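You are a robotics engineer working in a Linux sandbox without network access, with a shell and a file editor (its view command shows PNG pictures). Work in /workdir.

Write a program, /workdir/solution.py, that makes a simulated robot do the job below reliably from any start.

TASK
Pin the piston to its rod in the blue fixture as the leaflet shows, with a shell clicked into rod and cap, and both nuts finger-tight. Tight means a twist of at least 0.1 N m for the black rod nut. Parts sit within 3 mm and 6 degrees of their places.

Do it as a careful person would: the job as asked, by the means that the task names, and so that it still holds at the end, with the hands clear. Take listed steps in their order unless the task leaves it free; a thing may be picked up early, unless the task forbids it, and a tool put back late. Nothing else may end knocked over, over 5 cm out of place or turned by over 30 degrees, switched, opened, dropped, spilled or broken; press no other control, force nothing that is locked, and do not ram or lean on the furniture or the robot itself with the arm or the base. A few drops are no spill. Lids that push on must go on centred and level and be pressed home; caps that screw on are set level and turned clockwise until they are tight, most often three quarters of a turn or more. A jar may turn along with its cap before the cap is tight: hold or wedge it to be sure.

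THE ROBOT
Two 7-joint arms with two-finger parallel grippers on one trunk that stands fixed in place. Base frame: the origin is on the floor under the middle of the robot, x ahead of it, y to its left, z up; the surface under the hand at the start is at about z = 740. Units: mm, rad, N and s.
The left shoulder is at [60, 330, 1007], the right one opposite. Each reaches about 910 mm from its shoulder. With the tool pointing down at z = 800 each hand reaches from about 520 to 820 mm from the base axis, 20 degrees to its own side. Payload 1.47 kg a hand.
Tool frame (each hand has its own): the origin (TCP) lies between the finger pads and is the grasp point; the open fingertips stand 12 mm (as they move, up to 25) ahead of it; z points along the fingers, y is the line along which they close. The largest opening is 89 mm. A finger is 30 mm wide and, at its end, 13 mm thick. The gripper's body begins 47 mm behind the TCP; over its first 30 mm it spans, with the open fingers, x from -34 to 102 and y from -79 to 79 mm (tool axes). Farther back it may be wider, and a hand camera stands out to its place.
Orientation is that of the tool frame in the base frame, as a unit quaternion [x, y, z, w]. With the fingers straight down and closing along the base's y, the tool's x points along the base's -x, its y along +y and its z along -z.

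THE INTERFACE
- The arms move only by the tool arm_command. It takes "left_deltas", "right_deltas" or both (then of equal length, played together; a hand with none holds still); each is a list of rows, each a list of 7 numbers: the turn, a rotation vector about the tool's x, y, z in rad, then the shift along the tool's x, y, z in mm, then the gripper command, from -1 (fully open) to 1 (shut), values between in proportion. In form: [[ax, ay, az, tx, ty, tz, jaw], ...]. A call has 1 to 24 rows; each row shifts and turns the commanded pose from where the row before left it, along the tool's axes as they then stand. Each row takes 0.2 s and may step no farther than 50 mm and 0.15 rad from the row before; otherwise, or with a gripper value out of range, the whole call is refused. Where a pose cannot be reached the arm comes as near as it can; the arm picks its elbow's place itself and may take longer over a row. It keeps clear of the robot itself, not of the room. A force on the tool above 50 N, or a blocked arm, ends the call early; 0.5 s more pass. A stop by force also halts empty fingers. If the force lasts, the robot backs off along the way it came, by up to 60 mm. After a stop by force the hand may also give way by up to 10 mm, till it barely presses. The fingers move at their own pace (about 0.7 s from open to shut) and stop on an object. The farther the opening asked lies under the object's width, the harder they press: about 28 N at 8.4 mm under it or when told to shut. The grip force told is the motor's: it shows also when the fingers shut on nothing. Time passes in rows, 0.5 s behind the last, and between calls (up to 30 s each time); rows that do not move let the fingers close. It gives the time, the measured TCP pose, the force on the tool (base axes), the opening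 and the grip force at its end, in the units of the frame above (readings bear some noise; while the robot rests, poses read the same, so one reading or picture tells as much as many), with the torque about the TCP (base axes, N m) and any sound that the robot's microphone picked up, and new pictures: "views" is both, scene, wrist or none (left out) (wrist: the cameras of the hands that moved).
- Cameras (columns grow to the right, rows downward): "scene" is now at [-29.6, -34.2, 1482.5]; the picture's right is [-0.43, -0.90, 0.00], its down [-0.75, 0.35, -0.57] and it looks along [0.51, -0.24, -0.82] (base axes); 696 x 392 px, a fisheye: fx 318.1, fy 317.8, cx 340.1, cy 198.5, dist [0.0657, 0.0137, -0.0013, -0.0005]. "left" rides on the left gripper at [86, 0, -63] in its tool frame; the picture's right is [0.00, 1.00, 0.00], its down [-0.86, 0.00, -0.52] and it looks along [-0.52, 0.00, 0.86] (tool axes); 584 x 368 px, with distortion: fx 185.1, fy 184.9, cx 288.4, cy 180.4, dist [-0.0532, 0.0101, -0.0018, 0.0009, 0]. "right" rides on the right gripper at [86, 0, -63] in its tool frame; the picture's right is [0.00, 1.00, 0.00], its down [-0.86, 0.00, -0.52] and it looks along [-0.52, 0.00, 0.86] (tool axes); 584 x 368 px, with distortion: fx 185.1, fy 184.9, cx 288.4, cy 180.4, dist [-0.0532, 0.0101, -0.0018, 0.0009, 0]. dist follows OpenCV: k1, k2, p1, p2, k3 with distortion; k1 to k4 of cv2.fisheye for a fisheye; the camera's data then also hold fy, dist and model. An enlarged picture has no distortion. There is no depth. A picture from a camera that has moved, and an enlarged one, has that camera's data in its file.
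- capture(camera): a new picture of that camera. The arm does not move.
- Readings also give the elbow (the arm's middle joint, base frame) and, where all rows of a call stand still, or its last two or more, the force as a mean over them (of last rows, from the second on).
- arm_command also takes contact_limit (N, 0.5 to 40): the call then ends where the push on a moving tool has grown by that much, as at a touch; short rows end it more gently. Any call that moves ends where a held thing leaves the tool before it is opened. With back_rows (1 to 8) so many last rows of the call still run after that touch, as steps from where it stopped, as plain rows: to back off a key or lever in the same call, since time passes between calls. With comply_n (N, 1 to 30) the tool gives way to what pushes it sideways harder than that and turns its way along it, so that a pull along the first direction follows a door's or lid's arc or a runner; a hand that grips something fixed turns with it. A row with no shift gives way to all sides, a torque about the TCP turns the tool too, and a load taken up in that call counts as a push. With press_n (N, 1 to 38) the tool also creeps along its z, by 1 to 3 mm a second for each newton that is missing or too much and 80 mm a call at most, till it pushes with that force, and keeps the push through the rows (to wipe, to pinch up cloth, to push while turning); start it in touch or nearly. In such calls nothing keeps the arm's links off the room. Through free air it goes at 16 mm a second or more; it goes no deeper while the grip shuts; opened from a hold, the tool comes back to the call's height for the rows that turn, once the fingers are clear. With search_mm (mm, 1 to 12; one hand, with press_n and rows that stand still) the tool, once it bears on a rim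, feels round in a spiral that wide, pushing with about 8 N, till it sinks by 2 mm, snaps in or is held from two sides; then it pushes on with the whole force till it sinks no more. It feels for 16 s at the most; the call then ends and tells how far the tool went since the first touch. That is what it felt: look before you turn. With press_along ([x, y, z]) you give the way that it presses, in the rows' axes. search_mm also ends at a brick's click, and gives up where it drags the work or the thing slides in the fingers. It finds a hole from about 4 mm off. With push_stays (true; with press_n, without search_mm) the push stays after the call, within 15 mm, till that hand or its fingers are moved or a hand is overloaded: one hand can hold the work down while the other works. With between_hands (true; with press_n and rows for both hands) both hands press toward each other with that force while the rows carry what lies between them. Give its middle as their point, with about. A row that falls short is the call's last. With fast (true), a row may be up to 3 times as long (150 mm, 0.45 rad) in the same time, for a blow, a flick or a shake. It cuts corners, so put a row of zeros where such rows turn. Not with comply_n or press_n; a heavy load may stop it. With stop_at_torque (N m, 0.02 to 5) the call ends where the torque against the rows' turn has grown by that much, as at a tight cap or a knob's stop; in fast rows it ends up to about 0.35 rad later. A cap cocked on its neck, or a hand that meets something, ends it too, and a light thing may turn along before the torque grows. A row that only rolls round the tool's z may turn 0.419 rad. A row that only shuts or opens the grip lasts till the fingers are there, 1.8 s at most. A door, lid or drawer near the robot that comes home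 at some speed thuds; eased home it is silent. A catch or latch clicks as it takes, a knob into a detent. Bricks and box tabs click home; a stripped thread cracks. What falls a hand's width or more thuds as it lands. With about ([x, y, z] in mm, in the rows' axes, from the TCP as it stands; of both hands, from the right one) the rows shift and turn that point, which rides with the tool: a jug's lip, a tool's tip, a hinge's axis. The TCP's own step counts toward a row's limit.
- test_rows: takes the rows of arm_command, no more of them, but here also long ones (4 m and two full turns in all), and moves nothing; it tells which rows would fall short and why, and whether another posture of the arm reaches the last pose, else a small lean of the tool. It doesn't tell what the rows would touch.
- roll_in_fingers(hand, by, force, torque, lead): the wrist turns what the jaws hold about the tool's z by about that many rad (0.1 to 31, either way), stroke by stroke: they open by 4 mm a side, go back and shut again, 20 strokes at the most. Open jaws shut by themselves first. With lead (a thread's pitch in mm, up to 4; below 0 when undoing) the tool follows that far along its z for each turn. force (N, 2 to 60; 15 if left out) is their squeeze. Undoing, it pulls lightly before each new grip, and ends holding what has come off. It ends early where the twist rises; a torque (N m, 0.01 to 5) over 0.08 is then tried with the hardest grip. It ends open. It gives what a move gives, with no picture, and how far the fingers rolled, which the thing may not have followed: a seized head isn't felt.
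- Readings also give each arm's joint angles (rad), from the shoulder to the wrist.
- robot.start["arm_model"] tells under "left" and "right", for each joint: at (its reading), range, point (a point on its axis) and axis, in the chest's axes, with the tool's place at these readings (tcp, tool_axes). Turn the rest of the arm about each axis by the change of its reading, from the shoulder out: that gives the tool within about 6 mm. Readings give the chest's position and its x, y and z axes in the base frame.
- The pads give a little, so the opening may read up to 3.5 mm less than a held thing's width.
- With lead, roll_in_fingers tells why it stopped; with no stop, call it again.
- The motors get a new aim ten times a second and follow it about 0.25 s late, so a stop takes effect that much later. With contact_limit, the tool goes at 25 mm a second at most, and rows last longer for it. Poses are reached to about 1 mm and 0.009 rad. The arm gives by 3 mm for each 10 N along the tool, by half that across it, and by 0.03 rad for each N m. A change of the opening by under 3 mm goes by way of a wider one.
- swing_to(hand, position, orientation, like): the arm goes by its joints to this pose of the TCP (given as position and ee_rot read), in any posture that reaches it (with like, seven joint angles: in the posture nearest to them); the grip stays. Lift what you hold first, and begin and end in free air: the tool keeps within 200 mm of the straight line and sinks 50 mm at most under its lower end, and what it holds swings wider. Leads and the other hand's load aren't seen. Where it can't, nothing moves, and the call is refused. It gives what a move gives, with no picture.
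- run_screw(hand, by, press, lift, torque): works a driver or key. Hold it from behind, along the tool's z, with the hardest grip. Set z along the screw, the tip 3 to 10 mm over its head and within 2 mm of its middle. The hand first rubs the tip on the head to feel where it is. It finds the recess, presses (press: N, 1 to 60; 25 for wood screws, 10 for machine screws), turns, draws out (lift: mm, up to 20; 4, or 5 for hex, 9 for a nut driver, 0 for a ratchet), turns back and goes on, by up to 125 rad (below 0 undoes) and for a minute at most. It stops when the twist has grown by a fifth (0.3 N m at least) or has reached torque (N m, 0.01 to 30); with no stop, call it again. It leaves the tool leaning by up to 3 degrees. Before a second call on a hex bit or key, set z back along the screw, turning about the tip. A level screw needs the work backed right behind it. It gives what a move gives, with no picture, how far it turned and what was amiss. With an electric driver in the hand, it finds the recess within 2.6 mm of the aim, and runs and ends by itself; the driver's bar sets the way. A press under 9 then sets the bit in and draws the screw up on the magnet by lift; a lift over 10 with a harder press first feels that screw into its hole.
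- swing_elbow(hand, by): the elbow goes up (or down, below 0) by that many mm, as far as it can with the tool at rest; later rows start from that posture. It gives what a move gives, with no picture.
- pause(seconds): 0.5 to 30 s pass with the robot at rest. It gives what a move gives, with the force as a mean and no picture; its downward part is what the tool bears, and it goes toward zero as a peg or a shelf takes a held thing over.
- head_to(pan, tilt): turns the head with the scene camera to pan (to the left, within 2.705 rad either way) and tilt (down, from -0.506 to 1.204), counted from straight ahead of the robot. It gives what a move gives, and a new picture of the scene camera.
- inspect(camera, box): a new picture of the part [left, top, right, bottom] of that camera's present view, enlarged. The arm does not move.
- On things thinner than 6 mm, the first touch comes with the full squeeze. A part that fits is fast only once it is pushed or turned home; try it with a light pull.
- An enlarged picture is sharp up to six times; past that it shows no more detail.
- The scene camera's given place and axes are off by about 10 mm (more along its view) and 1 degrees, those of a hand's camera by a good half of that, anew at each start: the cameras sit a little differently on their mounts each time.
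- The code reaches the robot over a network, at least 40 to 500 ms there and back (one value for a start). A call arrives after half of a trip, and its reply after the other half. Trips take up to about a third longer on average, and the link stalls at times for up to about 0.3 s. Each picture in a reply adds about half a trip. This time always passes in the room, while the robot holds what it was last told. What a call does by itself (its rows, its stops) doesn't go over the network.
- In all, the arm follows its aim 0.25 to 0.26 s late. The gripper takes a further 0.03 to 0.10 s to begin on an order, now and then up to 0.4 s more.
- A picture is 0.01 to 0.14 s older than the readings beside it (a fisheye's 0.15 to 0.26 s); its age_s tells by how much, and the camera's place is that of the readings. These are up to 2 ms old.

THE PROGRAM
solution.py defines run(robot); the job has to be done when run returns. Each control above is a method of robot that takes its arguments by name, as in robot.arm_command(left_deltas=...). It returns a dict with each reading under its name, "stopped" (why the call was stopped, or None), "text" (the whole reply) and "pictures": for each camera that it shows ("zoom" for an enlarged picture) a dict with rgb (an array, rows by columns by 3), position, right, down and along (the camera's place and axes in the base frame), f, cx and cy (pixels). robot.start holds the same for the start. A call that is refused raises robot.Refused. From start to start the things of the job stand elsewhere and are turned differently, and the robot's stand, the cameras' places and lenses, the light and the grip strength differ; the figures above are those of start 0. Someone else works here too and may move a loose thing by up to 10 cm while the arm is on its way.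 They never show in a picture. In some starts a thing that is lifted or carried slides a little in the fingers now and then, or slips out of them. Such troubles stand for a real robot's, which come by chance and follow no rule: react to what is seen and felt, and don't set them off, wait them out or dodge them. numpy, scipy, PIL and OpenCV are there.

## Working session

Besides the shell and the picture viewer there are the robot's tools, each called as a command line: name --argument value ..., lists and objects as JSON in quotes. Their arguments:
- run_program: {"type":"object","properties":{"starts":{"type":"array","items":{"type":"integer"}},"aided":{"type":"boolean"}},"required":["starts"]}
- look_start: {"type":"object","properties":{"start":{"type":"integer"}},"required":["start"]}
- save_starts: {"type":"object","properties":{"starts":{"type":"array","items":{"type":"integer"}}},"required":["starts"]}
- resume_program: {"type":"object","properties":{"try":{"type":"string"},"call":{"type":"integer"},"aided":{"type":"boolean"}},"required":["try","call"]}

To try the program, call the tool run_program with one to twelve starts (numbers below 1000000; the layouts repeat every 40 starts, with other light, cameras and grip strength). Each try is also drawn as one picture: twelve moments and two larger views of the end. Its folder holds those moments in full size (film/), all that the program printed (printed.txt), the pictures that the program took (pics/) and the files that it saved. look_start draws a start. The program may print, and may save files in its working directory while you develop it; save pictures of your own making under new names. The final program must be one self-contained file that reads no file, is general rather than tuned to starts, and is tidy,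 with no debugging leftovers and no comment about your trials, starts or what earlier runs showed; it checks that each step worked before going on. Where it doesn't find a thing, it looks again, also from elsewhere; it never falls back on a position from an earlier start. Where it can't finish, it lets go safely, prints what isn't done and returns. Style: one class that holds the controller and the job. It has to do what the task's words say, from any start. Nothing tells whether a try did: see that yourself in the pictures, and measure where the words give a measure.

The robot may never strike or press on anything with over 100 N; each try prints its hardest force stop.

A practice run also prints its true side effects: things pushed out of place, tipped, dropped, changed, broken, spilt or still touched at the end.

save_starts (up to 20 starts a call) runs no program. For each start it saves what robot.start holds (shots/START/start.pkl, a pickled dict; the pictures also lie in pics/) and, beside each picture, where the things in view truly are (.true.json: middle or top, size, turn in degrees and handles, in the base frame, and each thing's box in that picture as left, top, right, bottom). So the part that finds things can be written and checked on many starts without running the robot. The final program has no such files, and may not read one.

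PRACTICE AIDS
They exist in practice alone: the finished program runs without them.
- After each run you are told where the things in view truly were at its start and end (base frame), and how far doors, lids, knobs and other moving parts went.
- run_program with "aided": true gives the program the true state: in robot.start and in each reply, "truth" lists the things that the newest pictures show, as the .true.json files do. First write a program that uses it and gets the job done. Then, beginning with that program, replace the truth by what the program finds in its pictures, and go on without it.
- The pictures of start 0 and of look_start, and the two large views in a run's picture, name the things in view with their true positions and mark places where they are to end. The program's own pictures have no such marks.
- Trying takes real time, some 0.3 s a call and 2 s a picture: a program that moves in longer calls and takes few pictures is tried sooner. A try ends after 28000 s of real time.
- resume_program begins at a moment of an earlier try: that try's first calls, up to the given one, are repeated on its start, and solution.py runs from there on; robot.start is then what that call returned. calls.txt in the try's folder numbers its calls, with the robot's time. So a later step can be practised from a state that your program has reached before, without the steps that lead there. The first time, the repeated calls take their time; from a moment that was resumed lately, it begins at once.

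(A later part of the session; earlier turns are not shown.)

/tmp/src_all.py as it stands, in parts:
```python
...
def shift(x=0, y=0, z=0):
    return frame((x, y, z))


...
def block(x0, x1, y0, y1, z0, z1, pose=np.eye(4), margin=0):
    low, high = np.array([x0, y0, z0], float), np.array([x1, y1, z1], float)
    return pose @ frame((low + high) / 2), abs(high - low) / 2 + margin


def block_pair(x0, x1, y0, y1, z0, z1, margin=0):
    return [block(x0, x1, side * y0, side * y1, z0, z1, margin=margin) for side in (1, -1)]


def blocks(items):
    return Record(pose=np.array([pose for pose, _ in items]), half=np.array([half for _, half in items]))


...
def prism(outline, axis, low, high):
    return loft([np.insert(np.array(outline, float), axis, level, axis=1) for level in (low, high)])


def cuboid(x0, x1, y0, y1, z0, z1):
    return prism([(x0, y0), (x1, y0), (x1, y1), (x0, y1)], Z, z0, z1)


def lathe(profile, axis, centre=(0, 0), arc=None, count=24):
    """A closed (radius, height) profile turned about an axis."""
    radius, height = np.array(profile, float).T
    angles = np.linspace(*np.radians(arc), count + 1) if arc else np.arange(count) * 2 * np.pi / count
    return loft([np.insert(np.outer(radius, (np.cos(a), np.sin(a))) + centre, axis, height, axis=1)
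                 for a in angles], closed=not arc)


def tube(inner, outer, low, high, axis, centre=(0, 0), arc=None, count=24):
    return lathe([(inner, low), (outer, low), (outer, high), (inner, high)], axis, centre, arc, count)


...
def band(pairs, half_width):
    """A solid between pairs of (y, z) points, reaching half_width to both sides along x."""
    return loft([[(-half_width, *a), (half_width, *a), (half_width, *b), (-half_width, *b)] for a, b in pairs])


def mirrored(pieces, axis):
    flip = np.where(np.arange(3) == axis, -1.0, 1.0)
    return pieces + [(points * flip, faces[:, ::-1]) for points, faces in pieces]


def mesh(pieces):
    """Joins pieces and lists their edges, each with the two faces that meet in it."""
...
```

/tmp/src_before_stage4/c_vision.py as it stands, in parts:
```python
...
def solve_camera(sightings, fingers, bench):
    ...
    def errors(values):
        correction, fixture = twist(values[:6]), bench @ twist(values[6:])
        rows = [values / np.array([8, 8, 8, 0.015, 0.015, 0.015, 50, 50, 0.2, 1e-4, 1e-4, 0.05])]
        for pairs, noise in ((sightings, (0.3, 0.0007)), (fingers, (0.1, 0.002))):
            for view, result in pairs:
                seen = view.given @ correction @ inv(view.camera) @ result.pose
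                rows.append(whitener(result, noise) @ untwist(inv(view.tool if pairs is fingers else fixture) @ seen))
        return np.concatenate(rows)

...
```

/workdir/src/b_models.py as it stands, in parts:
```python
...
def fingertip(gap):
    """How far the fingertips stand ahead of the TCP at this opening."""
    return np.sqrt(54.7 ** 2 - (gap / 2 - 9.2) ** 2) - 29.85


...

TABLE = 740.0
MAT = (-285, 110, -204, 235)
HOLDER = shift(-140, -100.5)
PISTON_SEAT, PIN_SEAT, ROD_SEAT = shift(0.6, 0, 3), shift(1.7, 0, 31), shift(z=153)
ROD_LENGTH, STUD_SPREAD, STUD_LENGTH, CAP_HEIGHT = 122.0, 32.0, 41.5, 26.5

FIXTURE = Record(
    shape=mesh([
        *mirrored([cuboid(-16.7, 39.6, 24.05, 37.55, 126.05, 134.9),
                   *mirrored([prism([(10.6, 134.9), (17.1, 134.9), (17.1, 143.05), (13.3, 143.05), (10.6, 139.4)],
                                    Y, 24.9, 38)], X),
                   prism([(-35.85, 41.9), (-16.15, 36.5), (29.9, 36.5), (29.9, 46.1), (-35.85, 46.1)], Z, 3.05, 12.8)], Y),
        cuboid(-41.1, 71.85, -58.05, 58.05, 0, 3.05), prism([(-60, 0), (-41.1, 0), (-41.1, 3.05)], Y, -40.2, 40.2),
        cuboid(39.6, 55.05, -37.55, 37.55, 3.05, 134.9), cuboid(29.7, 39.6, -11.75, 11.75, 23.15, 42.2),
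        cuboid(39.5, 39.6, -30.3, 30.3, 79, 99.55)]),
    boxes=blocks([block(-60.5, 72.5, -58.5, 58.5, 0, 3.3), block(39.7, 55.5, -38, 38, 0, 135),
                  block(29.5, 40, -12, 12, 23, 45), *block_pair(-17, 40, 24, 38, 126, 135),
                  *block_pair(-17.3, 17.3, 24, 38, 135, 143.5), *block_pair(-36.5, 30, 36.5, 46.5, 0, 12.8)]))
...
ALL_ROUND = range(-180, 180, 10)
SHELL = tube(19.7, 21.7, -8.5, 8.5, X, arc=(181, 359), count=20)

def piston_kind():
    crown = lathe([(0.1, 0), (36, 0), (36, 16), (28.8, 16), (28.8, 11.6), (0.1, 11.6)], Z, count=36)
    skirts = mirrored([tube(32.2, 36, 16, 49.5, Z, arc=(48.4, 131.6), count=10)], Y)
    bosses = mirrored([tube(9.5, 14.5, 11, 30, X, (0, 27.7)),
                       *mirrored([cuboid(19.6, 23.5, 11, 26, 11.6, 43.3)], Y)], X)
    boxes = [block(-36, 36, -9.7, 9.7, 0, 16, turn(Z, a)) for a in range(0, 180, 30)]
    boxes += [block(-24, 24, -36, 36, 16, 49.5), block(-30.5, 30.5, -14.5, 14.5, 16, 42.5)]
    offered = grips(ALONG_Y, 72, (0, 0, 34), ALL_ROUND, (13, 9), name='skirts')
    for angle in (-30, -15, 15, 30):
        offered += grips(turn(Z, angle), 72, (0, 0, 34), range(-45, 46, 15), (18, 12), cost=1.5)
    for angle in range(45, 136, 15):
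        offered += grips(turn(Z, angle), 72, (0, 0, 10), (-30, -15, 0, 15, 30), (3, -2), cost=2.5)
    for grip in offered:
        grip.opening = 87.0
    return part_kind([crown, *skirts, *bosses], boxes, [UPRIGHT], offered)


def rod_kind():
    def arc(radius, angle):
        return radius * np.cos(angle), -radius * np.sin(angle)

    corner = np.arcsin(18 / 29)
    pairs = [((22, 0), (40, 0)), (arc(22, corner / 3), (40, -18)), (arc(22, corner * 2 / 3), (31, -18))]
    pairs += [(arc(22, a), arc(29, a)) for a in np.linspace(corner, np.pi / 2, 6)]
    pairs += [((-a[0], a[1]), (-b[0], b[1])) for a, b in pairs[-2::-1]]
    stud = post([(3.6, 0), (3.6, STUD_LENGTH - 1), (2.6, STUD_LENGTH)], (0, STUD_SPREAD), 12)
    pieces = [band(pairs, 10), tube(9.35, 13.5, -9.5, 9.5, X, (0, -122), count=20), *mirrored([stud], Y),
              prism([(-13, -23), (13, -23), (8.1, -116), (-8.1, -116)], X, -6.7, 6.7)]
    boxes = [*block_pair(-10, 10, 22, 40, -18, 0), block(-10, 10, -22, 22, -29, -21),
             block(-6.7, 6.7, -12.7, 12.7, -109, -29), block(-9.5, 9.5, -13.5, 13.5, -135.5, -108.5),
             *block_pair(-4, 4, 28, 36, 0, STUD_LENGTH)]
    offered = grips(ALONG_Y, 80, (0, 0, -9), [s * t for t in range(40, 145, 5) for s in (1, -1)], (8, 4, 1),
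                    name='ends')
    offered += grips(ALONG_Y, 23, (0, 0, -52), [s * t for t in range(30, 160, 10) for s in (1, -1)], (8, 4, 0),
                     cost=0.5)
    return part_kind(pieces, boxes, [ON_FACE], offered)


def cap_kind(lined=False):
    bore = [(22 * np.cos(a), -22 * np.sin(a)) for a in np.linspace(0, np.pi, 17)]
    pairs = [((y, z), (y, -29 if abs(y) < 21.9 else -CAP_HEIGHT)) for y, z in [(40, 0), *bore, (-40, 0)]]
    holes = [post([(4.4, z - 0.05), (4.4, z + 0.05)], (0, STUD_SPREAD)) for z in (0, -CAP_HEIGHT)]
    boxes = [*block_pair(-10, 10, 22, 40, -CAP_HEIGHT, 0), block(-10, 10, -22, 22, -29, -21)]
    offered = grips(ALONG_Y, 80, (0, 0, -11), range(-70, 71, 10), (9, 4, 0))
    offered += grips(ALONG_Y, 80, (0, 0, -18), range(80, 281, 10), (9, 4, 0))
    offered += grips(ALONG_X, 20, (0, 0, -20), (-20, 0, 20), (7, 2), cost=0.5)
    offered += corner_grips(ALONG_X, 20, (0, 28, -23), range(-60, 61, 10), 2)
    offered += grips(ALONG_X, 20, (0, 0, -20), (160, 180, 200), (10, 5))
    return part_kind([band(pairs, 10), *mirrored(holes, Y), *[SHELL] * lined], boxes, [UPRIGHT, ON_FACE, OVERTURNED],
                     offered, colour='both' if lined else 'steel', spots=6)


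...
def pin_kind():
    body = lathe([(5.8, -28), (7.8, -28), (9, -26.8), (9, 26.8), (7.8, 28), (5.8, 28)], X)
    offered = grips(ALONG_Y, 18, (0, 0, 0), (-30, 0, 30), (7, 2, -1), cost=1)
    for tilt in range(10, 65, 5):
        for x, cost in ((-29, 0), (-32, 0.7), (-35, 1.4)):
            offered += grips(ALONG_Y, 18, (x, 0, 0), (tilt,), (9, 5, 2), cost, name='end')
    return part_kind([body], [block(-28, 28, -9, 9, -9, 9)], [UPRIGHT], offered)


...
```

```bash
cd /workdir && cat dev/b2.py; cat dev/bundle.py; cat dev/models.py | head -80
```

```text
exec(open('/workdir/dev/bundle.py').read())
FIXD=dict(ax=-16.68,u0=39.61,u1=55.06,ay0=24.05,ay1=37.53,az0=126.04,az1=134.88,lc=0,l0=10.62,l1=17.09,l2=13.33,lz=143.04,lz2=139.43,ly0=24.94,ly1=38,rx0=-35.85,rx1=-16.16,rx2=29.91,ry0=36.49,ry1=46.08,ry2=41.93,rz=12.77,pz=3.04,px0=-41.09,px1=71.85,py=58.05,mx=-59.99,my=40.22,bx=29.68,by=11.73,bz0=23.17,bz1=42.22,ty=30.28,tz0=79.03,tz1=99.54)
FIND=dict(y0=9.2,dz=.85,h=15.7,c=2.2,p0=.16,p1=2.15,p2=7.15,p3=14.1,L=39.4,hp=14.63,ep=1.1,cp=1.9,Lp=38.3,hb=7.5,eb=7.2)
def piston_p(d,g):
    crown = lathe([(0.1, 0), (d.R, 0), (d.R, d.h), (d.ri, d.h), (d.ri, d.hi), (0.1, d.hi)], Z, count=36)
    skirts = mirrored([tube(d.rs, d.R2, d.h, d.H, Z, arc=(90-d.a*1.6, 90+d.a*1.6), count=10)], Y)
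    return [crown,*skirts,*mirrored([tube(d.bi, d.bo, d.x0, d.x1, X, (0, d.bz)), *mirrored([cuboid(d.w0, d.w1, 11, 26, d.hi, d.wz)], Y)], X)]
def shell_p(d,g): return [prism([(d.ro*np.cos(a),-d.ro*np.sin(a)) for a in np.linspace(d.e/20,np.pi-d.e/20,21)],X,0,0)][:0]+[tube(d.ri,d.ro,-d.w,d.w,X,arc=(180+d.e*2.75,360-d.e*2.75),count=20)]
def rod_p(d,g):
    arc=lambda r,a:(r*np.cos(a),-r*np.sin(a)); corner=np.arcsin(d.hb/d.R)
    pairs = [((d.r, 0), (d.L, 0)), (arc(d.r, corner / 3), (d.L, -d.hb)), (arc(d.r, corner * 2 / 3), (31, -d.hb))]
    pairs += [(arc(d.r, a), arc(d.R, a)) for a in np.linspace(corner, np.pi / 2, 6)]
    pairs += [((-a[0], a[1]), (-b[0], b[1])) for a, b in pairs[-2::-1]]
    stud = post([(d.sr, 0), (d.sr, d.sl - 1), (d.st, d.sl)], (0, d.sy), 12)
    return [band(pairs, d.w), tube(d.ei, d.er, -d.ew, d.ew, X, (0, -d.d), count=20), *mirrored([stud], Y), prism([(-d.s0, -23), (d.s0, -23), (d.s1, -116), (-d.s1, -116)], X, -d.sw, d.sw)]
def cap_p(d,g):
    bore = [(d.r * np.cos(a), -d.r * np.sin(a)) for a in np.linspace(0, np.pi, 17)]
    pairs = [((y, z), (y, -d.ht if 1<i<17 else -d.hb)) for i,(y, z) in enumerate([(d.L, 0), *bore, (-d.L, 0)])]
    return [band(pairs, d.w), *mirrored([post([(d.hr, z - 0.05), (d.hr, z + 0.05)], (0, d.hy)) for z in (0, -d.hb)], Y)]
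def pin_p(d,g): return [lathe([(d.ri, -d.l), (d.r-d.c, -d.l), (d.r, d.c-d.l), (d.r, d.l-d.c), (d.r-d.c, d.l), (d.ri, d.l)], X)]
def nut_p(d,g): return [post([(d.fr, 0), (d.fr, d.fh)], count=20), post([(d.r, d.fh), (d.r, d.h)], count=6), post([(d.ri, d.h-.05), (d.ri, d.h+.05)])]
DIMS=dict(piston=(piston_p,dict(R=36,R2=36,h=16,ri=28.8,hi=11.6,rs=32.2,H=49.5,a=26,bi=9.5,bo=14.5,x0=11,x1=30,bz=27.7,w0=19.6,w1=23.5,wz=43.3)),
 shell=(shell_p,dict(ri=19.7,ro=21.7,w=8.5,e=.36)), rod=(rod_p,dict(r=22,R=29,L=40,w=10,hb=18,sy=32,sr=3.6,st=2.6,sl=41.5,d=122,er=13.5,ei=9.35,ew=9.5,s0=13,s1=8.1,sw=6.7)),
 cap=(cap_p,dict(r=22,L=40,w=10,hb=26.5,ht=29,hy=32,hr=4.4)), pin=(pin_p,dict(r=9,l=28,c=1.2,ri=5.8)), nut=(nut_p,dict(fr=8.5,fh=2.2,r=7.5,h=10.5,ri=4.3)))
b=Bundle(); b.model('fixture',fixture_pieces,FIXD,fixed=('lc',)); b.model('fingers',finger_pieces,FIND)
for k,(f,d) in DIMS.items(): b.model(k,f,d)
R={}; K=kinds(); cache={}
def level(name,x,rest):
    d=b.dims(name,x); up=rest[2,2]
    return dict(piston=lambda:0,nut=lambda:0,pin=lambda:d.r,rod=lambda:d.w,cap=lambda:d.ht if up>.9 else d.w if up>-.9 else 0,shell=lambda:d.ro)[name]()
for dname in sorted(sum([glob.glob(f'runs/{p}_*') for p in sys.argv[2:]],[])):
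    try: V=load_run(dname)
    except Exception as e: continue
    ov=[v for v in V if v.tag=='over']
    if not ov or not any(v.tag=='fix' for v in V): continue
    old=int(dname[5:8])<18; s=int(dname.split('start')[1]); B0=ov[0].log['bench']@shift(1.75*old); C0=ov[0].log['correction']; yaw=untwist(B0)[5]
    ic=b.add(f'c{s}_',untwist(C0),[8,8,8,.02,.02,.02]); ib=b.add(f'b{s}_',[*B0[:3,3],0,0,yaw],[5,5,float(sys.argv[1]),1e-4,1e-4,.02]); R[dname]=(s,ic,ib,[]); seen={}
    for v in V:
        if v.tag in('fix','fingers'):
            iv=b.add('v',np.zeros(6),[.2,.2,.2,.0005,.0005,.0005] if v.tag=='fix' else 1e-5)
            cam=lambda x,v=v,ic=ic,iv=iv: v.given@twist(x[ic])@twist(x[iv])
            if v.tag=='fix': b.obs.append(dict(view=v,model='fixture',camera=cam,pose=lambda x,ib=ib:twist(x[ib]),ids=np.r_[ic,ib,iv],step=2,screens=lambda x,v=v:[(finger_shapes(v.gap).whole,v.tool)]))
            else: b.obs.append(dict(view=v,model='fingers',camera=cam,pose=lambda x,v=v:v.tool,ids=ic,step=.8,k=.6,screens=lambda x,v=v:[(finger_shapes(v.gap).links,v.tool)]))
        elif 'fit' in v.log:
            kind,name=v.tag.split(); T=v.log['fit']; seen[v.tag]=seen.get(v.tag,0)+1
            if seen[v.tag]>3: continue
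            others=[(K[n].shape,v.tool@h if h is not None else P) for i,(n,P,h,_) in enumerate(v.log['parts']) if i!=v.log['part'] and P is not None and (h is not None or norm(P[:3,3]-T[:3,3])<140)]
            scr=[(finger_shapes(v.gap).whole,v.tool),(FIXTURE.shape,B0),*others]
            if fit([v],K[name].shape,T,(1,1,1,1,1,1),lambda _:scr,reaches=(.5,)).share<.65: continue
            iv=b.add('v',np.zeros(6),[.2,.2,.2,.0005,.0005,.0005] if kind=='see' else 1e-5); cam=lambda x,v=v,ic=ic,iv=iv: v.given@twist(x[ic])@twist(x[iv])
            loc=inv(B0)@T; rest=min(K[name].rests+[OVERTURNED@ON_FACE],key=lambda r:norm(r[2,:3]-loc[2,:3])); lv=level(name,np.array(b.x),rest)
            on=kind=='see' and abs(loc[2,3]-lv)<2.3 and norm(rest[2,:3]-loc[2,:3])<.1
            if on:
                yw=np.degrees(untwist(frame((0,0,0),(T@inv(rest))[:3,:3]))[5]); ip=b.add('p',[T[0,3],T[1,3],yw],[3,3,3])
                pose=lambda x,ip=ip,ib=ib,name=name,rest=frame((0,0,0),rest[:3,:3]): shift(x[ip[0]],x[ip[1]],x[ib[2]]+level(name,x,rest))@turn(Z,x[ip[2]])@rest
                ids=np.r_[ic,iv,ib[2],ip]; ids=np.r_[ids]; extra=True
            else:
                ip=b.add('p',np.zeros(6),[2,2,2,.02,.02,.02]); pose=lambda x,ip=ip,T=T:T@twist(x[ip]); ids=np.r_[ic,iv,ip]
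            b.obs.append(dict(view=v,model=name,camera=cam,pose=pose,ids=ids,step=max(.5,K[name].size/90),k=.7,screens=lambda x,scr=scr:scr,on=on,B=ib,run=dname,rest=rest))
# the rest height depends on the dims: move the model's points with it
pts0=Bundle.pts
print(len(b.x),'unknowns',len(b.obs),'views')
def step(reach):
    for o in b.obs:
        if o.get('on') and 'ids0' not in o:
            o['ids0']=o['ids']; key=dict(pin='r',rod='w',shell='ro',cap='ht' if o['rest'][2,2]>.9 else 'w').get(o['model'])
            if key: o['ids']=np.r_[o['ids'],b.models[o['model']][1][key]]
    b.step(reach)
for r in (1.6,1.2,1,.8,.7,.6,.6): step(r)
for k in b.models: b.show(k)
x=np.array(b.x)
for d,(s,ic,ib,iv) in R.items(): print(d,deg6(twist(x[ic])),'bench-true',deg6(inv(bench0(s))@twist(x[ib])))
for k in b.models: print(k,[round(o['share'],2) for o in b.obs if o['model']==k][:16])
for o in b.obs:
    if o.get('on') is False and o['view'].tag.startswith('see'): print(o['run'][5:],o['view'].tag,deg6(inv(twist(x[o['B']]))@o['T']))
ims=[]
for k in DIMS:
    for o in [o for o in b.obs if o['model']==k][:2]:
        im=draw(o['view'],[(o['shape'],o['T'])],1.5,.7,1.3,screens=o['screens'](x)); ims.append(im)
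pickle.dump(ims,open('/tmp/ims.pkl','wb'))
"""generic bundle: models = {name:(builder(d,gap)->pieces, dims dict)}; obs = list of dict(view, model, pose=fn(params)->4x4, screens)"""
exec(open('/workdir/dev/lib.py').read())
def samples(shape,pose,eye,step,screens):
    le=apply(inv(pose),eye); first,second=(shape.normals@le>shape.level)[shape.meeting].T
    E=shape.edges[(first!=second)|(shape.sharp&first)]
    a=shape.points[E[:,0]]; sp=shape.points[E[:,1]]-a; L=norm(sp,axis=1); c=(L/step+np.arange(len(E))*.618%1).astype(int)
    w=np.repeat(np.arange(len(E)),c); t=(np.arange(len(w))-(np.cumsum(c)-c)[w]+.5)/c[w]
    P=apply(pose,a[w]+t[:,None]*sp[w]); D=sp[w]/L[w,None]@pose[:3,:3].T; keep=np.ones(len(P),bool)
    for s,T in [(shape,pose),*screens]:
        b=inv(T); keep&=~hidden(s,apply(b,eye),apply(b,P))
    return E[w][keep],t[keep],P[keep],D[keep]
class Bundle:
    def __init__(s): s.names=[]; s.x=[]; s.x0=[]; s.sig=[]; s.models={}; s.obs=[]
    def add(s,name,val,sig):
        val=np.atleast_1d(val).astype(float); sig=np.broadcast_to(sig,val.shape); i=len(s.x)
        s.names+=[f'{name}{k}' if len(val)>1 else name for k in range(len(val))]; s.x+=list(val); s.x0+=list(val); s.sig+=list(sig); return np.arange(i,i+len(val))
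    def model(s,name,builder,dims,sig=1.0,fixed=()):
        s.models[name]=(builder,{k:s.add(name+'.'+k,v,1e-3 if k in fixed else sig)[0] for k,v in dims.items()})
    def dims(s,name,x=None): x=s.x if x is None else x; return Record(**{k:x[i] for k,i in s.models[name][1].items()})
    def pts(s,name,x,gap): return np.concatenate([p for p,_ in s.models[name][0](s.dims(name,x),gap)])
    def step(s,reach,verbose=False):
        x=np.array(s.x); n=len(x); rowsJ=[]; cache={}
        for o in s.obs:
            v=o['view']; key=(o['model'],v.gap if o['model']=='fingers' else 0); ids=list(s.models[o['model']][1].values())
            if key not in cache:
                sh=mesh(s.models[key[0]][0](s.dims(key[0],x),key[1])); cache[key]=sh,np.array([(s.pts(key[0],x+1e-3*np.eye(n)[i],key[1])-sh.points)/1e-3 for i in ids])
            sh,dP=cache[key]; v.camera=o['camera'](x); T=o['pose'](x); o['T']=T; o['shape']=sh
            E,t,P,D=samples(sh,T,v.camera[:3,3],o.get('step',1.5),o['screens'](x))
            u=project(v,P); al=project(v,P+.1*D)-u; N=al[:,::-1]*(-1,1)/np.maximum(norm(al,axis=1),1e-9)[:,None]; k=inside(v,u)
            E,t,P,u,N=E[k],t[k],P[k],u[k],N[k]
            if len(P)<12: o['share']=0; continue
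            sc=magnification(v,P.mean(0)); miss,st=nearest_edges(v,u,N,max(reach*o.get('k',1)*sc,2))
            loc=apply(inv(v.camera),P); push=np.c_[N,-(N*loc[:,:2]).sum(1)/loc[:,2]]*v.f/loc[:,2:]/sc   # camera axes
            M=inv(v.camera)@T; Pl=apply(inv(T),P); J=[]
            for i in o['ids']:
                y=x.copy(); y[i]+=1e-4; J.append(((apply(inv(o['camera'](y))@o['pose'](y),Pl)-loc)/1e-4*push).sum(1))
            pl=push@M[:3,:3]
            for d in dP: J.append(((d[E[:,0]]*(1-t[:,None])+d[E[:,1]]*t[:,None])*pl).sum(1))
            rowsJ.append((o,np.r_[o['ids'],ids].astype(int),np.array(J).T,miss/sc,st,sc))
        dx=np.zeros(n); pr=1/np.array(s.sig)**2
        for it in range(4):
            H=np.diag(pr); g=-pr*(x-np.array(s.x0))
            for o,ids,J,m,st,sc in rowsJ:
                r=m-J@dx[ids]; w=np.minimum(st/.06,1)/(1+(r/(reach*o.get('k',1)/2.5))**2)*1500/max(len(m),100)/o.get('k',1)**2
                np.add.at(H,np.ix_(ids,ids),(J.T*w)@J); np.add.at(g,ids,(J.T*w)@m); o['share']=((st>.02)&(abs(r)<max(.45,1.3/sc))).mean(); o['rms']=np.median(abs(r[st>.02]))
            dx=np.linalg.solve(H,g)
        s.x=list(x+dx); s.err=np.sqrt(np.diag(inv(H)))
    def show(s,name): print(name,'dict('+', '.join(f'{k}={s.x[i]:.2f}' for k,i in s.models[name][1].items())+')')
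def fixture_pieces(d,gap):
    return [*mirrored([cuboid(d.ax,d.u0,d.ay0,d.ay1,d.az0,d.az1),
                   *[(p+(d.lc,0,0),f) for p,f in mirrored([prism([(d.l0,d.az1),(d.l1,d.az1),(d.l1,d.lz),(d.l2,d.lz),(d.l0,d.lz2)],Y,d.ly0,d.ly1)],X)],
                   prism([(d.rx0,d.ry2),(d.rx1,d.ry0),(d.rx2,d.ry0),(d.rx2,d.ry1),(d.rx0,d.ry1)],Z,d.pz,d.rz)],Y),
        cuboid(d.px0,d.px1,-d.py,d.py,0,d.pz),prism([(d.mx,0),(d.px0,0),(d.px0,d.pz)],Y,-d.my,d.my),
        cuboid(d.u0,d.u1,-d.ay1,d.ay1,d.pz,d.az1),cuboid(d.bx,d.u0,-d.by,d.by,d.bz0,d.bz1),cuboid(d.u0-.1,d.u0,-d.ty,d.ty,d.tz0,d.tz1)]
FIXD=dict(ax=-14.9,u0=41.7,u1=57.2,ay0=24,ay1=37.7,az0=126.6,az1=135,lc=2.2,l0=11.3,l1=17.2,l2=13.6,lz=143.5,lz2=140,ly0=24.4,ly1=37.9,rx0=-34.4,rx1=-14.6,rx2=31.8,ry0=36.5,ry1=46.4,ry2=42,rz=12.7,pz=3.3,px0=-39.7,px1=73.6,py=58.2,mx=-58.8,my=40.4,bx=31.4,by=11.9,bz0=23.6,bz1=41.8,ty=30.3,tz0=79.1,tz1=99.7)
def finger_pieces(d,gap):
    y=gap/2; tip=np.sqrt(54.7**2-(y-d.y0)**2)-30.7+d.dz
    def plate(half,end,corner,y0,y1,L): return prism([(-half,tip-L),(half,tip-L),(half,end-corner),(half-corner,end),(corner-half,end),(-half,end-corner)],Y,y+y0,y+y1)
    return mirrored([plate(d.h,tip,d.c,d.p1,d.p2,d.L),plate(d.hp,tip-d.ep,d.cp,d.p0,d.p1,d.Lp),plate(d.hb,tip-d.eb,4,d.p2,d.p3,d.L)],Y)
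FIND=dict(y0=9.5,dz=0,h=15,c=1.5,p0=0,p1=1.3,p2=6.6,p3=13,L=39,hp=14.3,ep=.7,cp=1.5,Lp=38.5,hb=8.5,eb=8)
from geo import *
FIX=dict(px0=-38,px1=75,py=58,pz=3,rx=-56,ry=41,ux0=45,ux1=61,uy=38,uz=131,ay0=25,az0=121,ax0=-16,l0=10.5,l1=16,lz=143,lc=3,lh=6,ly0=24.5,ly1=38.5,bx=29,by=11,bz0=36,bz1=56,
         r0=-31,r1=34,ri=36.5,ro=44,rz=12,rk=-10,rt=40,ty=32,tz0=79,tz1=95)
def fixture(p):
    g=type('P',(),p)
    lug=prism([(g.l0,g.uz),(g.l1,g.uz),(g.l1,g.lz),(g.l0+g.lc,g.lz),(g.l0,g.lz-g.lh)],1,g.ly0,g.ly1)
    side=[box(g.ax0,g.ux0,g.ay0,g.uy,g.az0,g.uz),*mirrored([lug],0),
          prism([(g.r0,g.rt),(g.rk,g.ri),(g.r1,g.ri),(g.r1,g.ro),(g.r0,g.ro)],2,g.pz,g.rz)]
    return mirrored(side,1)+[box(g.px0,g.px1,-g.py,g.py,0,g.pz),prism([(g.rx,0),(g.px0,0),(g.px0,g.pz)],1,-g.ry,g.ry),
        box(g.ux0,g.ux1,-g.uy,g.uy,g.pz,g.uz),box(g.bx,g.ux0,-g.by,g.by,g.bz0,g.bz1),box(g.ux0-.1,g.ux0,-g.ty,g.ty,g.tz0,g.tz1)]
SHELL=dict(ro=21.5,ri=19.5,w=8.5,a=1.)
def shell(p):
    g=type('P',(),p); return [tube(g.ri,g.ro,-g.w,g.w,0,arc=(180+g.a,360-g.a),n=20)]
def saddle(r,half,w,deep,inner):
    """block with half bore; sections swept along the bore"""
    rings=[]
    for a in np.linspace(0,np.pi,17):
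        y,z=r*np.cos(a),-r*np.sin(a); rings.append([(-w,y,z),(w,y,z),(w,y,-deep),(-w,y,-deep)])
    return loft(rings)
CAP=dict(r=21.5,L=40,w=10,hb=26,ht=29,yb=21.5,hy=31,hr=4.5)
def ring_mark(r,y,z,n=16):
    return rod_of([(r,z-.05),(r,z+.05)],2,(0,y),n)
def cap(p):
    g=type('P',(),p)
    a=np.linspace(0,np.pi,17)
    top=[(g.L,0),(g.r+.01,0)]+[(g.r*np.cos(t),-g.r*np.sin(t)) for t in a[1:-1]]+[(-g.r-.01,0),(-g.L,0)]
    rings=[]
    for i,(y,z) in enumerate(top):
        d=-g.hb if i in(0,1,len(top)-2,len(top)-1) else -g.ht
        rings.append([(-g.w,y,z),(g.w,y,z),(g.w,y,d),(-g.w,y,d)])
    return [loft(rings)]+mirrored([ring_mark(g.hr,g.hy,0),ring_mark(g.hr,g.hy,-g.hb)],1)
ROD=dict(r=21.5,R=28,L=40,w=10,hb=17,sy=31,sr=3.8,sl=42,d=120,er=13,ei=9.2,ew=10,s0=13,s1=9,sw=7)
def conrod(p):
    g=type('P',(),p)
    yb=np.sqrt(g.R**2-g.hb**2); a0=np.arcsin(g.hb/g.R)
    pairs=[((g.r,0),(g.L,0)),((g.r*np.cos(a0/3),-g.r*np.sin(a0/3)),(g.L,-g.hb)),((g.r*np.cos(a0*2/3),-g.r*np.sin(a0*2/3)),((g.L+yb)/2,-g.hb))]
    pairs+=[((g.r*np.cos(t),-g.r*np.sin(t)),(g.R*np.cos(t),-g.R*np.sin(t))) for t in np.linspace(a0,np.pi/2,6)]
    pairs+=[((-a[0],a[1]),(-b[0],b[1])) for a,b in pairs[-2::-1]]
    big=loft([[(-g.w,*a),(g.w,*a),(g.w,*b),(-g.w,*b)] for a,b in pairs])
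    return [big,tube(g.ei,g.er,-g.ew,g.ew,0,(0,-g.d),n=20),prism([(-g.s0,-23),(g.s0,-23),(g.s1,-g.d+6),(-g.s1,-g.d+6)],0,-g.sw,g.sw),
            *mirrored([rod_of([(g.sr,0),(g.sr,g.sl-1),(g.sr-1,g.sl)],2,(0,g.sy),12)],1)]
PIS=dict(R=36,h=14,Rs=36,ri=32.5,H=50,a=43,b0=11,b1=31,br=14,bi=9.3,bz=31,w0=20,w1=24,wz=44,ci=30,cz=8)
def piston(p):
    g=type('P',(),p)
    crown=lathe([(0.1,0),(g.R,0),(g.R,g.h),(g.ci,g.h),(g.ci,g.cz),(0.1,g.cz)],2,n=36)
    web=mirrored([box(g.w0,g.w1,11,26,g.cz,g.wz)],1)
    return [crown,*mirrored([tube(g.ri,g.Rs,g.h,g.H,2,arc=(90-g.a,90+g.a),n=10)],1),*mirrored([tube(g.bi,g.br,g.b0,g.b1,0,(0,g.bz),n=24),*web],0)]
PIN=dict(r=9,l=28,c=1.2,ri=5.5)
def pin(p):
    g=type('P',(),p); return [lathe([(g.ri,-g.l),(g.r-g.c,-g.l),(g.r,-g.l+g.c),(g.r,g.l-g.c),(g.r-g.c,g.l),(g.ri,g.l)],0,n=24)]
HOLD=dict(x0=-6,x1=18,by=26,bz=4,y=10,z=24,vz=14)
def holder(p):
    g=type('P',(),p); return [box(g.x0,g.x1,-g.by,g.by,0,g.bz),*mirrored([prism([(0,g.bz),(g.y,g.bz),(g.y,g.z),(0,g.vz)],0,g.x0,g.x1)],1)]
NUT=dict(fr=8.5,fh=1.8,r=7.5,h=11,ri=4.3)
def nut(p):
    g=type('P',(),p); return [rod_of([(g.fr,0),(g.fr,g.fh)],2,n=20),rod_of([(g.r,g.fh),(g.r,g.h)],2,n=6),ring_mark(g.ri,0,g.h)]
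FIN=dict(w=15,t0=1.3,t1=6.5,c=2,ln=42,bw=8.5,bt=13,bb=8,pi=.7,dz=0,dg=0,dx=0)
def fingers(p,gap,tip):
    g=type('P',(),p); h=gap/2+g.dg; z=tip+g.dz
    def plate(w,z1,z0,c,y0,y1): return prism([(g.dx-w,z0),(g.dx+w,z0),(g.dx+w,z1-c),(g.dx+w-c,z1),(g.dx-w+c,z1),(g.dx-w,z1-c)],1,h+y0,h+y1)
    return mirrored([plate(g.w,z,z-g.ln,g.c,g.t0,g.t1),plate(g.w-g.pi,z-g.pi,z-g.ln+g.pi,g.c,0,g.t0),plate(g.bw,z-g.bb,z-g.ln,4,g.t1,g.bt)],1)
```

View /workdir/runs/019_start20/film.png

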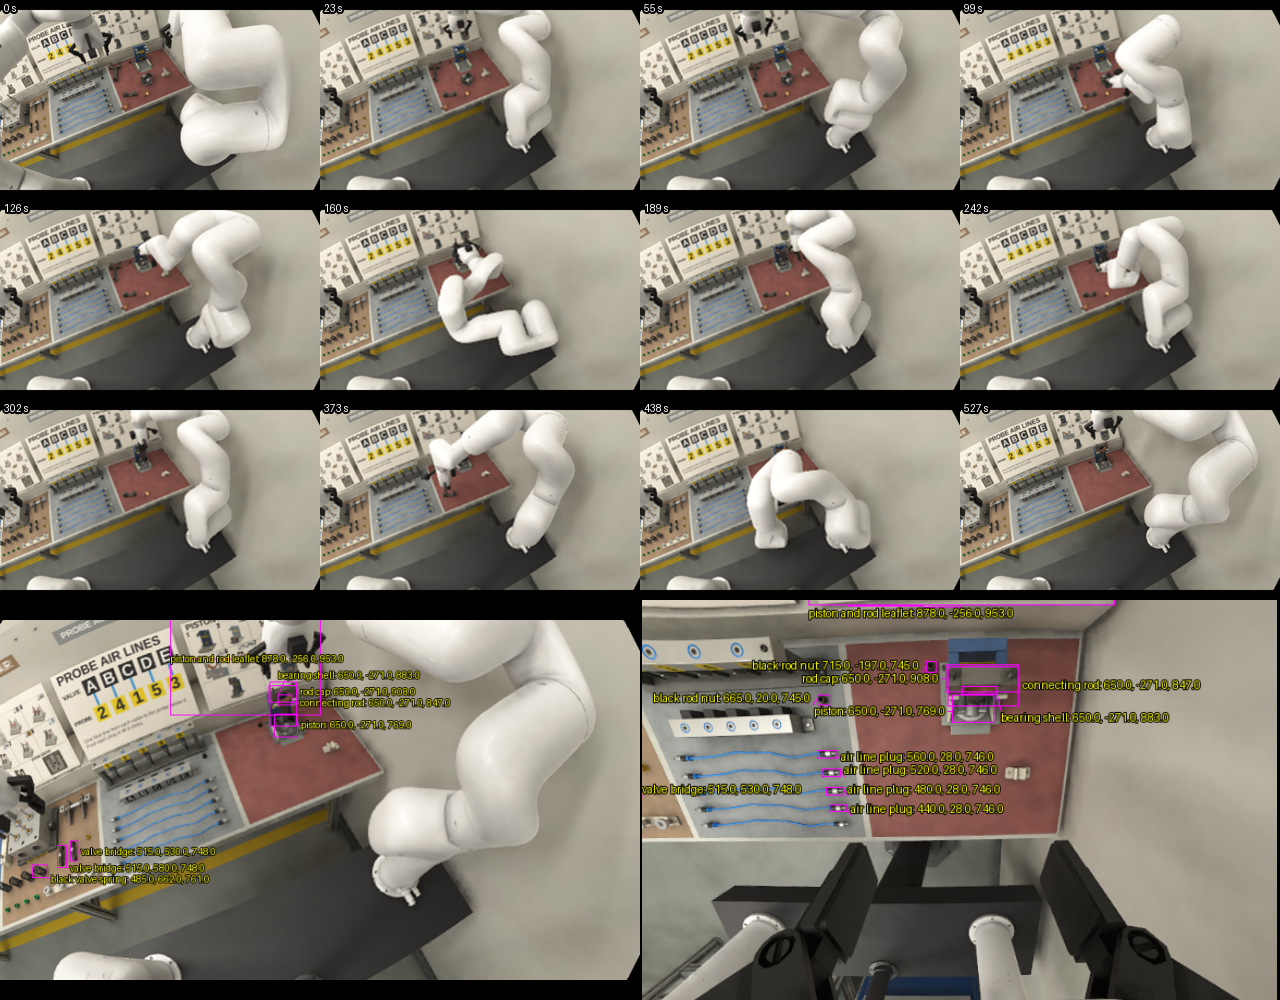

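```bash
cd /workdir && cp -r src /tmp/src_before_stage5 && python3 - <<'EOF'
import re
p='src/b_models.py'; s=open(p).read()
def rep(a,b,n=1):
    global s
    assert s.count(a)>=1,a
    s=s.replace(a,b)
rep("(gap / 2 - 9.2) ** 2) - 29.85","(gap / 2 - 9.2) ** 2) - 30.1")
rep("TABLE = 740.0","TABLE = 739.3")
rep("PISTON_SEAT, PIN_SEAT, ROD_SEAT = shift(0.6, 0, 3), shift(1.7, 0, 31), shift(z=153)",
    "PISTON_SEAT, PIN_SEAT, ROD_SEAT = shift(0.6, 0, 3.6), shift(1.5, 0, 31.4), shift(z=153.3)")
rep("122.0, 32.0, 41.5, 26.5","122.0, 32.0, 40.9, 26.5")
old=s[s.index("FIXTURE = Record("):s.index("    boxes=blocks([block(-60.5")]
new='''FIXTURE = Record(
    shape=mesh([
        *mirrored([cuboid(-16.7, 39.7, 24.2, 37.6, 126.25, 135.45),
                   *mirrored([prism([(10.5, 135.45), (17.15, 135.45), (17.15, 143.5), (13.35, 143.5), (10.5, 139.45)],
                                    Y, 25, 38.1)], X),
                   prism([(-35.9, 42), (-16.2, 36.55), (30, 36.55), (30, 46.2), (-35.9, 46.2)], Z, 3.2, 13)], Y),
        cuboid(-41.2, 72, -58.2, 58.2, 0, 3.2), prism([(-60.15, 0), (-41.2, 0), (-41.2, 3.2)], Y, -40.3, 40.3),
        cuboid(39.7, 55.2, -37.6, 37.6, 3.2, 135.45), cuboid(29.75, 39.7, -11.7, 11.7, 23.1, 42.6),
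        cuboid(39.6, 39.7, -30.2, 30.2, 79.4, 100.05)]),
'''
s=s.replace(old,new)
rep("block(39.7, 55.5, -38, 38, 0, 135),","block(39.7, 55.5, -38, 38, 0, 135.5),")
rep("*block_pair(-17, 40, 24, 38, 126, 135),","*block_pair(-17, 40, 24, 38, 126, 135.5),")
rep("SHELL = tube(19.7, 21.7, -8.5, 8.5, X, arc=(181, 359), count=20)","SHELL = tube(19.65, 21.55, -8.45, 8.45, X, arc=(181, 359), count=20)")
rep("[(0.1, 0), (36, 0), (36, 16), (28.8, 16), (28.8, 11.6), (0.1, 11.6)]","[(0.1, 0), (36, 0), (36, 15.65), (28.85, 15.65), (28.85, 11.15), (0.1, 11.15)]")
rep("tube(32.2, 36, 16, 49.5, Z, arc=(48.4, 131.6), count=10)","tube(32.2, 36, 15.65, 49.4, Z, arc=(48.2, 131.8), count=10)")
rep("tube(9.5, 14.5, 11, 30, X, (0, 27.7))","tube(9.45, 14.5, 10.8, 28.9, X, (0, 27.6))")
rep("cuboid(19.6, 23.5, 11, 26, 11.6, 43.3)","cuboid(19.6, 23.25, 11, 26, 11.15, 43.5)")
rep("corner = np.arcsin(18 / 29)","corner = np.arcsin(17.6 / 29)")
rep("pairs = [((22, 0), (40, 0)), (arc(22, corner / 3), (40, -18)), (arc(22, corner * 2 / 3), (31, -18))]",
    "pairs = [((22, 0), (39.7, 0)), (arc(22, corner / 3), (39.7, -17.6)), (arc(22, corner * 2 / 3), (31, -17.6))]")
rep("(2.6, STUD_LENGTH)]","(2.8, STUD_LENGTH)]")
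rep("[band(pairs, 10), tube(9.35, 13.5, -9.5, 9.5, X, (0, -122), count=20)","[band(pairs, 9.65), tube(9.6, 13.55, -9.4, 9.4, X, (0, -122), count=20)")
rep("prism([(-13, -23), (13, -23), (8.1, -116), (-8.1, -116)], X, -6.7, 6.7)","prism([(-13.2, -23), (13.2, -23), (8.2, -116), (-8.2, -116)], X, -6.1, 6.1)")
rep("(y, -29 if abs(y) < 21.9 else -CAP_HEIGHT)) for y, z in [(40, 0), *bore, (-40, 0)]]","(y, -28.15 if abs(y) < 21.9 else -CAP_HEIGHT)) for y, z in [(39.4, 0), *bore, (-39.4, 0)]]")
rep("lathe([(5.8, -28), (7.8, -28), (9, -26.8), (9, 26.8), (7.8, 28), (5.8, 28)], X)","lathe([(5.8, -28.2), (7.8, -28.2), (9, -27), (9, 27), (7.8, 28.2), (5.8, 28.2)], X)")
open(p,'w').write(s)
p='src/c_vision.py'; s=open(p).read()
rep("50, 50, 0.2, 1e-4","50, 50, 0.3, 1e-4")
open(p,'w').write(s)
EOF
grep -n "740" dev/*.py | cut -c1-140; cat dev/f7.py | head -40
```

```text
dev/b1.py:10:    ic=b.add(f'c{s}_',untwist(C0),[8,8,8,.02,.02,.02]); ib=b.add(f'b{s}_',[B0[0,3],B0[1,3],740,0,0,yaw],[5,5,float(sys.argv[1])
dev/f1.py:3:T=pose([546,-268,740])
dev/f4.py:5:T=pose([648.5,-271,740])
dev/f4.py:11: 'rod':(conrod,ROD,range(56,62),pose([594+46,-97+1.6,750],rodR)),'pin':(pin,PIN,range(35,41),pose([510,-371.5,767])),'nut':(nut
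dev/f4.py:12: 'holder':(holder,HOLD,range(35,41),pose([510,-371.5,740]))}
dev/k2.py:18:        print(name,F,best(np.array([*F,740.])+off,tool(psi,t),F[1]-250))
dev/lib.py:10:    p=[t for t in truth0(s) if t['name']=='piston pin'][0]['centre']; return shift(p[0]+140,p[1]+100.5,740)
dev/lib.py:46:            T=turn(Z,t['yaw']+90)@k.rests[0]; T=shift(*(c-apply(T,k.middle))[:2],740)@T
dev/lib.py:47:        else: T=shift(c[0],c[1],740)@turn(Z,t['yaw']+90)@k.rests[0]
exec(open('dev/f6.py').read().split('exec(')[0])
V=[und(load(fs[i]),he0) for i in [0,2,5,6,8,10]]
def tri(obs):
    A=np.zeros((3,3));b=np.zeros(3)
    for v,uv in obs:
        d=v.T[:3,:3]@np.r_[(np.array(uv)-v.c)/v.f,1];d/=np.linalg.norm(d);M=np.eye(3)-np.outer(d,d);A+=M;b+=M@v.T[:3,3]
    return np.linalg.solve(A,b)
def T(n,*pts): print(n,(tri([(V[y//552*2+x//876],(x%876,y%552)) for x,y in pts])-F).round())
T('mat BR',(601,145),(1519,184),(454,612),(1235,630),(610,1282),(1406,1396))
T('mat BL',(239,145),(1066,186),(263,877),(1219,961),(230,1283))
T('mat FR',(722,735),(1518,630),(1130,1396))
T('ledge R top',(1597,98),(1440,1442),(661,95))
T('leaf BL',(182,80),(996,78),(205,848),(145,1260))
T('leaf BR',(655,80),(1586,78),(1452,1442))
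T('manifold a',(118,243),(152,1388),(280,1060))
T('manifold b',(118,272),(146,1415),(302,1080))
T('bar a',(75,125),(92,1330),(150,960))
T('bar b',(80,153),(82,1358),(182,990))
T('bar foot',(201,197),(201,1339),(982,245))
T('leaf mid',(1048,840),(410,1163),(1528,1244))
# gripper envelope from the left camera's pictures (plane through the tool axis)
L=pickle.load(open('runs/007_start17/log.pkl','rb'))
def env(i,axis,pts):
    l=L[i];v=View(l['pic']);M=inv(pose(l['p'],l['R']))@v.T
    for uv in pts:
        d=M[:3,:3]@np.r_[(np.array(uv)-v.c)/v.f,1];print(uv,(M[:3,3]-d*M[axis,3]/d[axis]).round())
env(12,1,[(300,36),(233,150),(233,199),(262,150),(277,118),(322,118),(257,235),(344,235),(257,280),(344,280),(386,149),(407,130),(429,155),(410,172),(345,200),(165,330),(340,370)])
print()
env(13,0,[(240,40),(199,134),(240,160),(213,110),(238,118),(362,118),(245,240),(258,280),(345,280),(239,250),(284,152),(322,152)])
```

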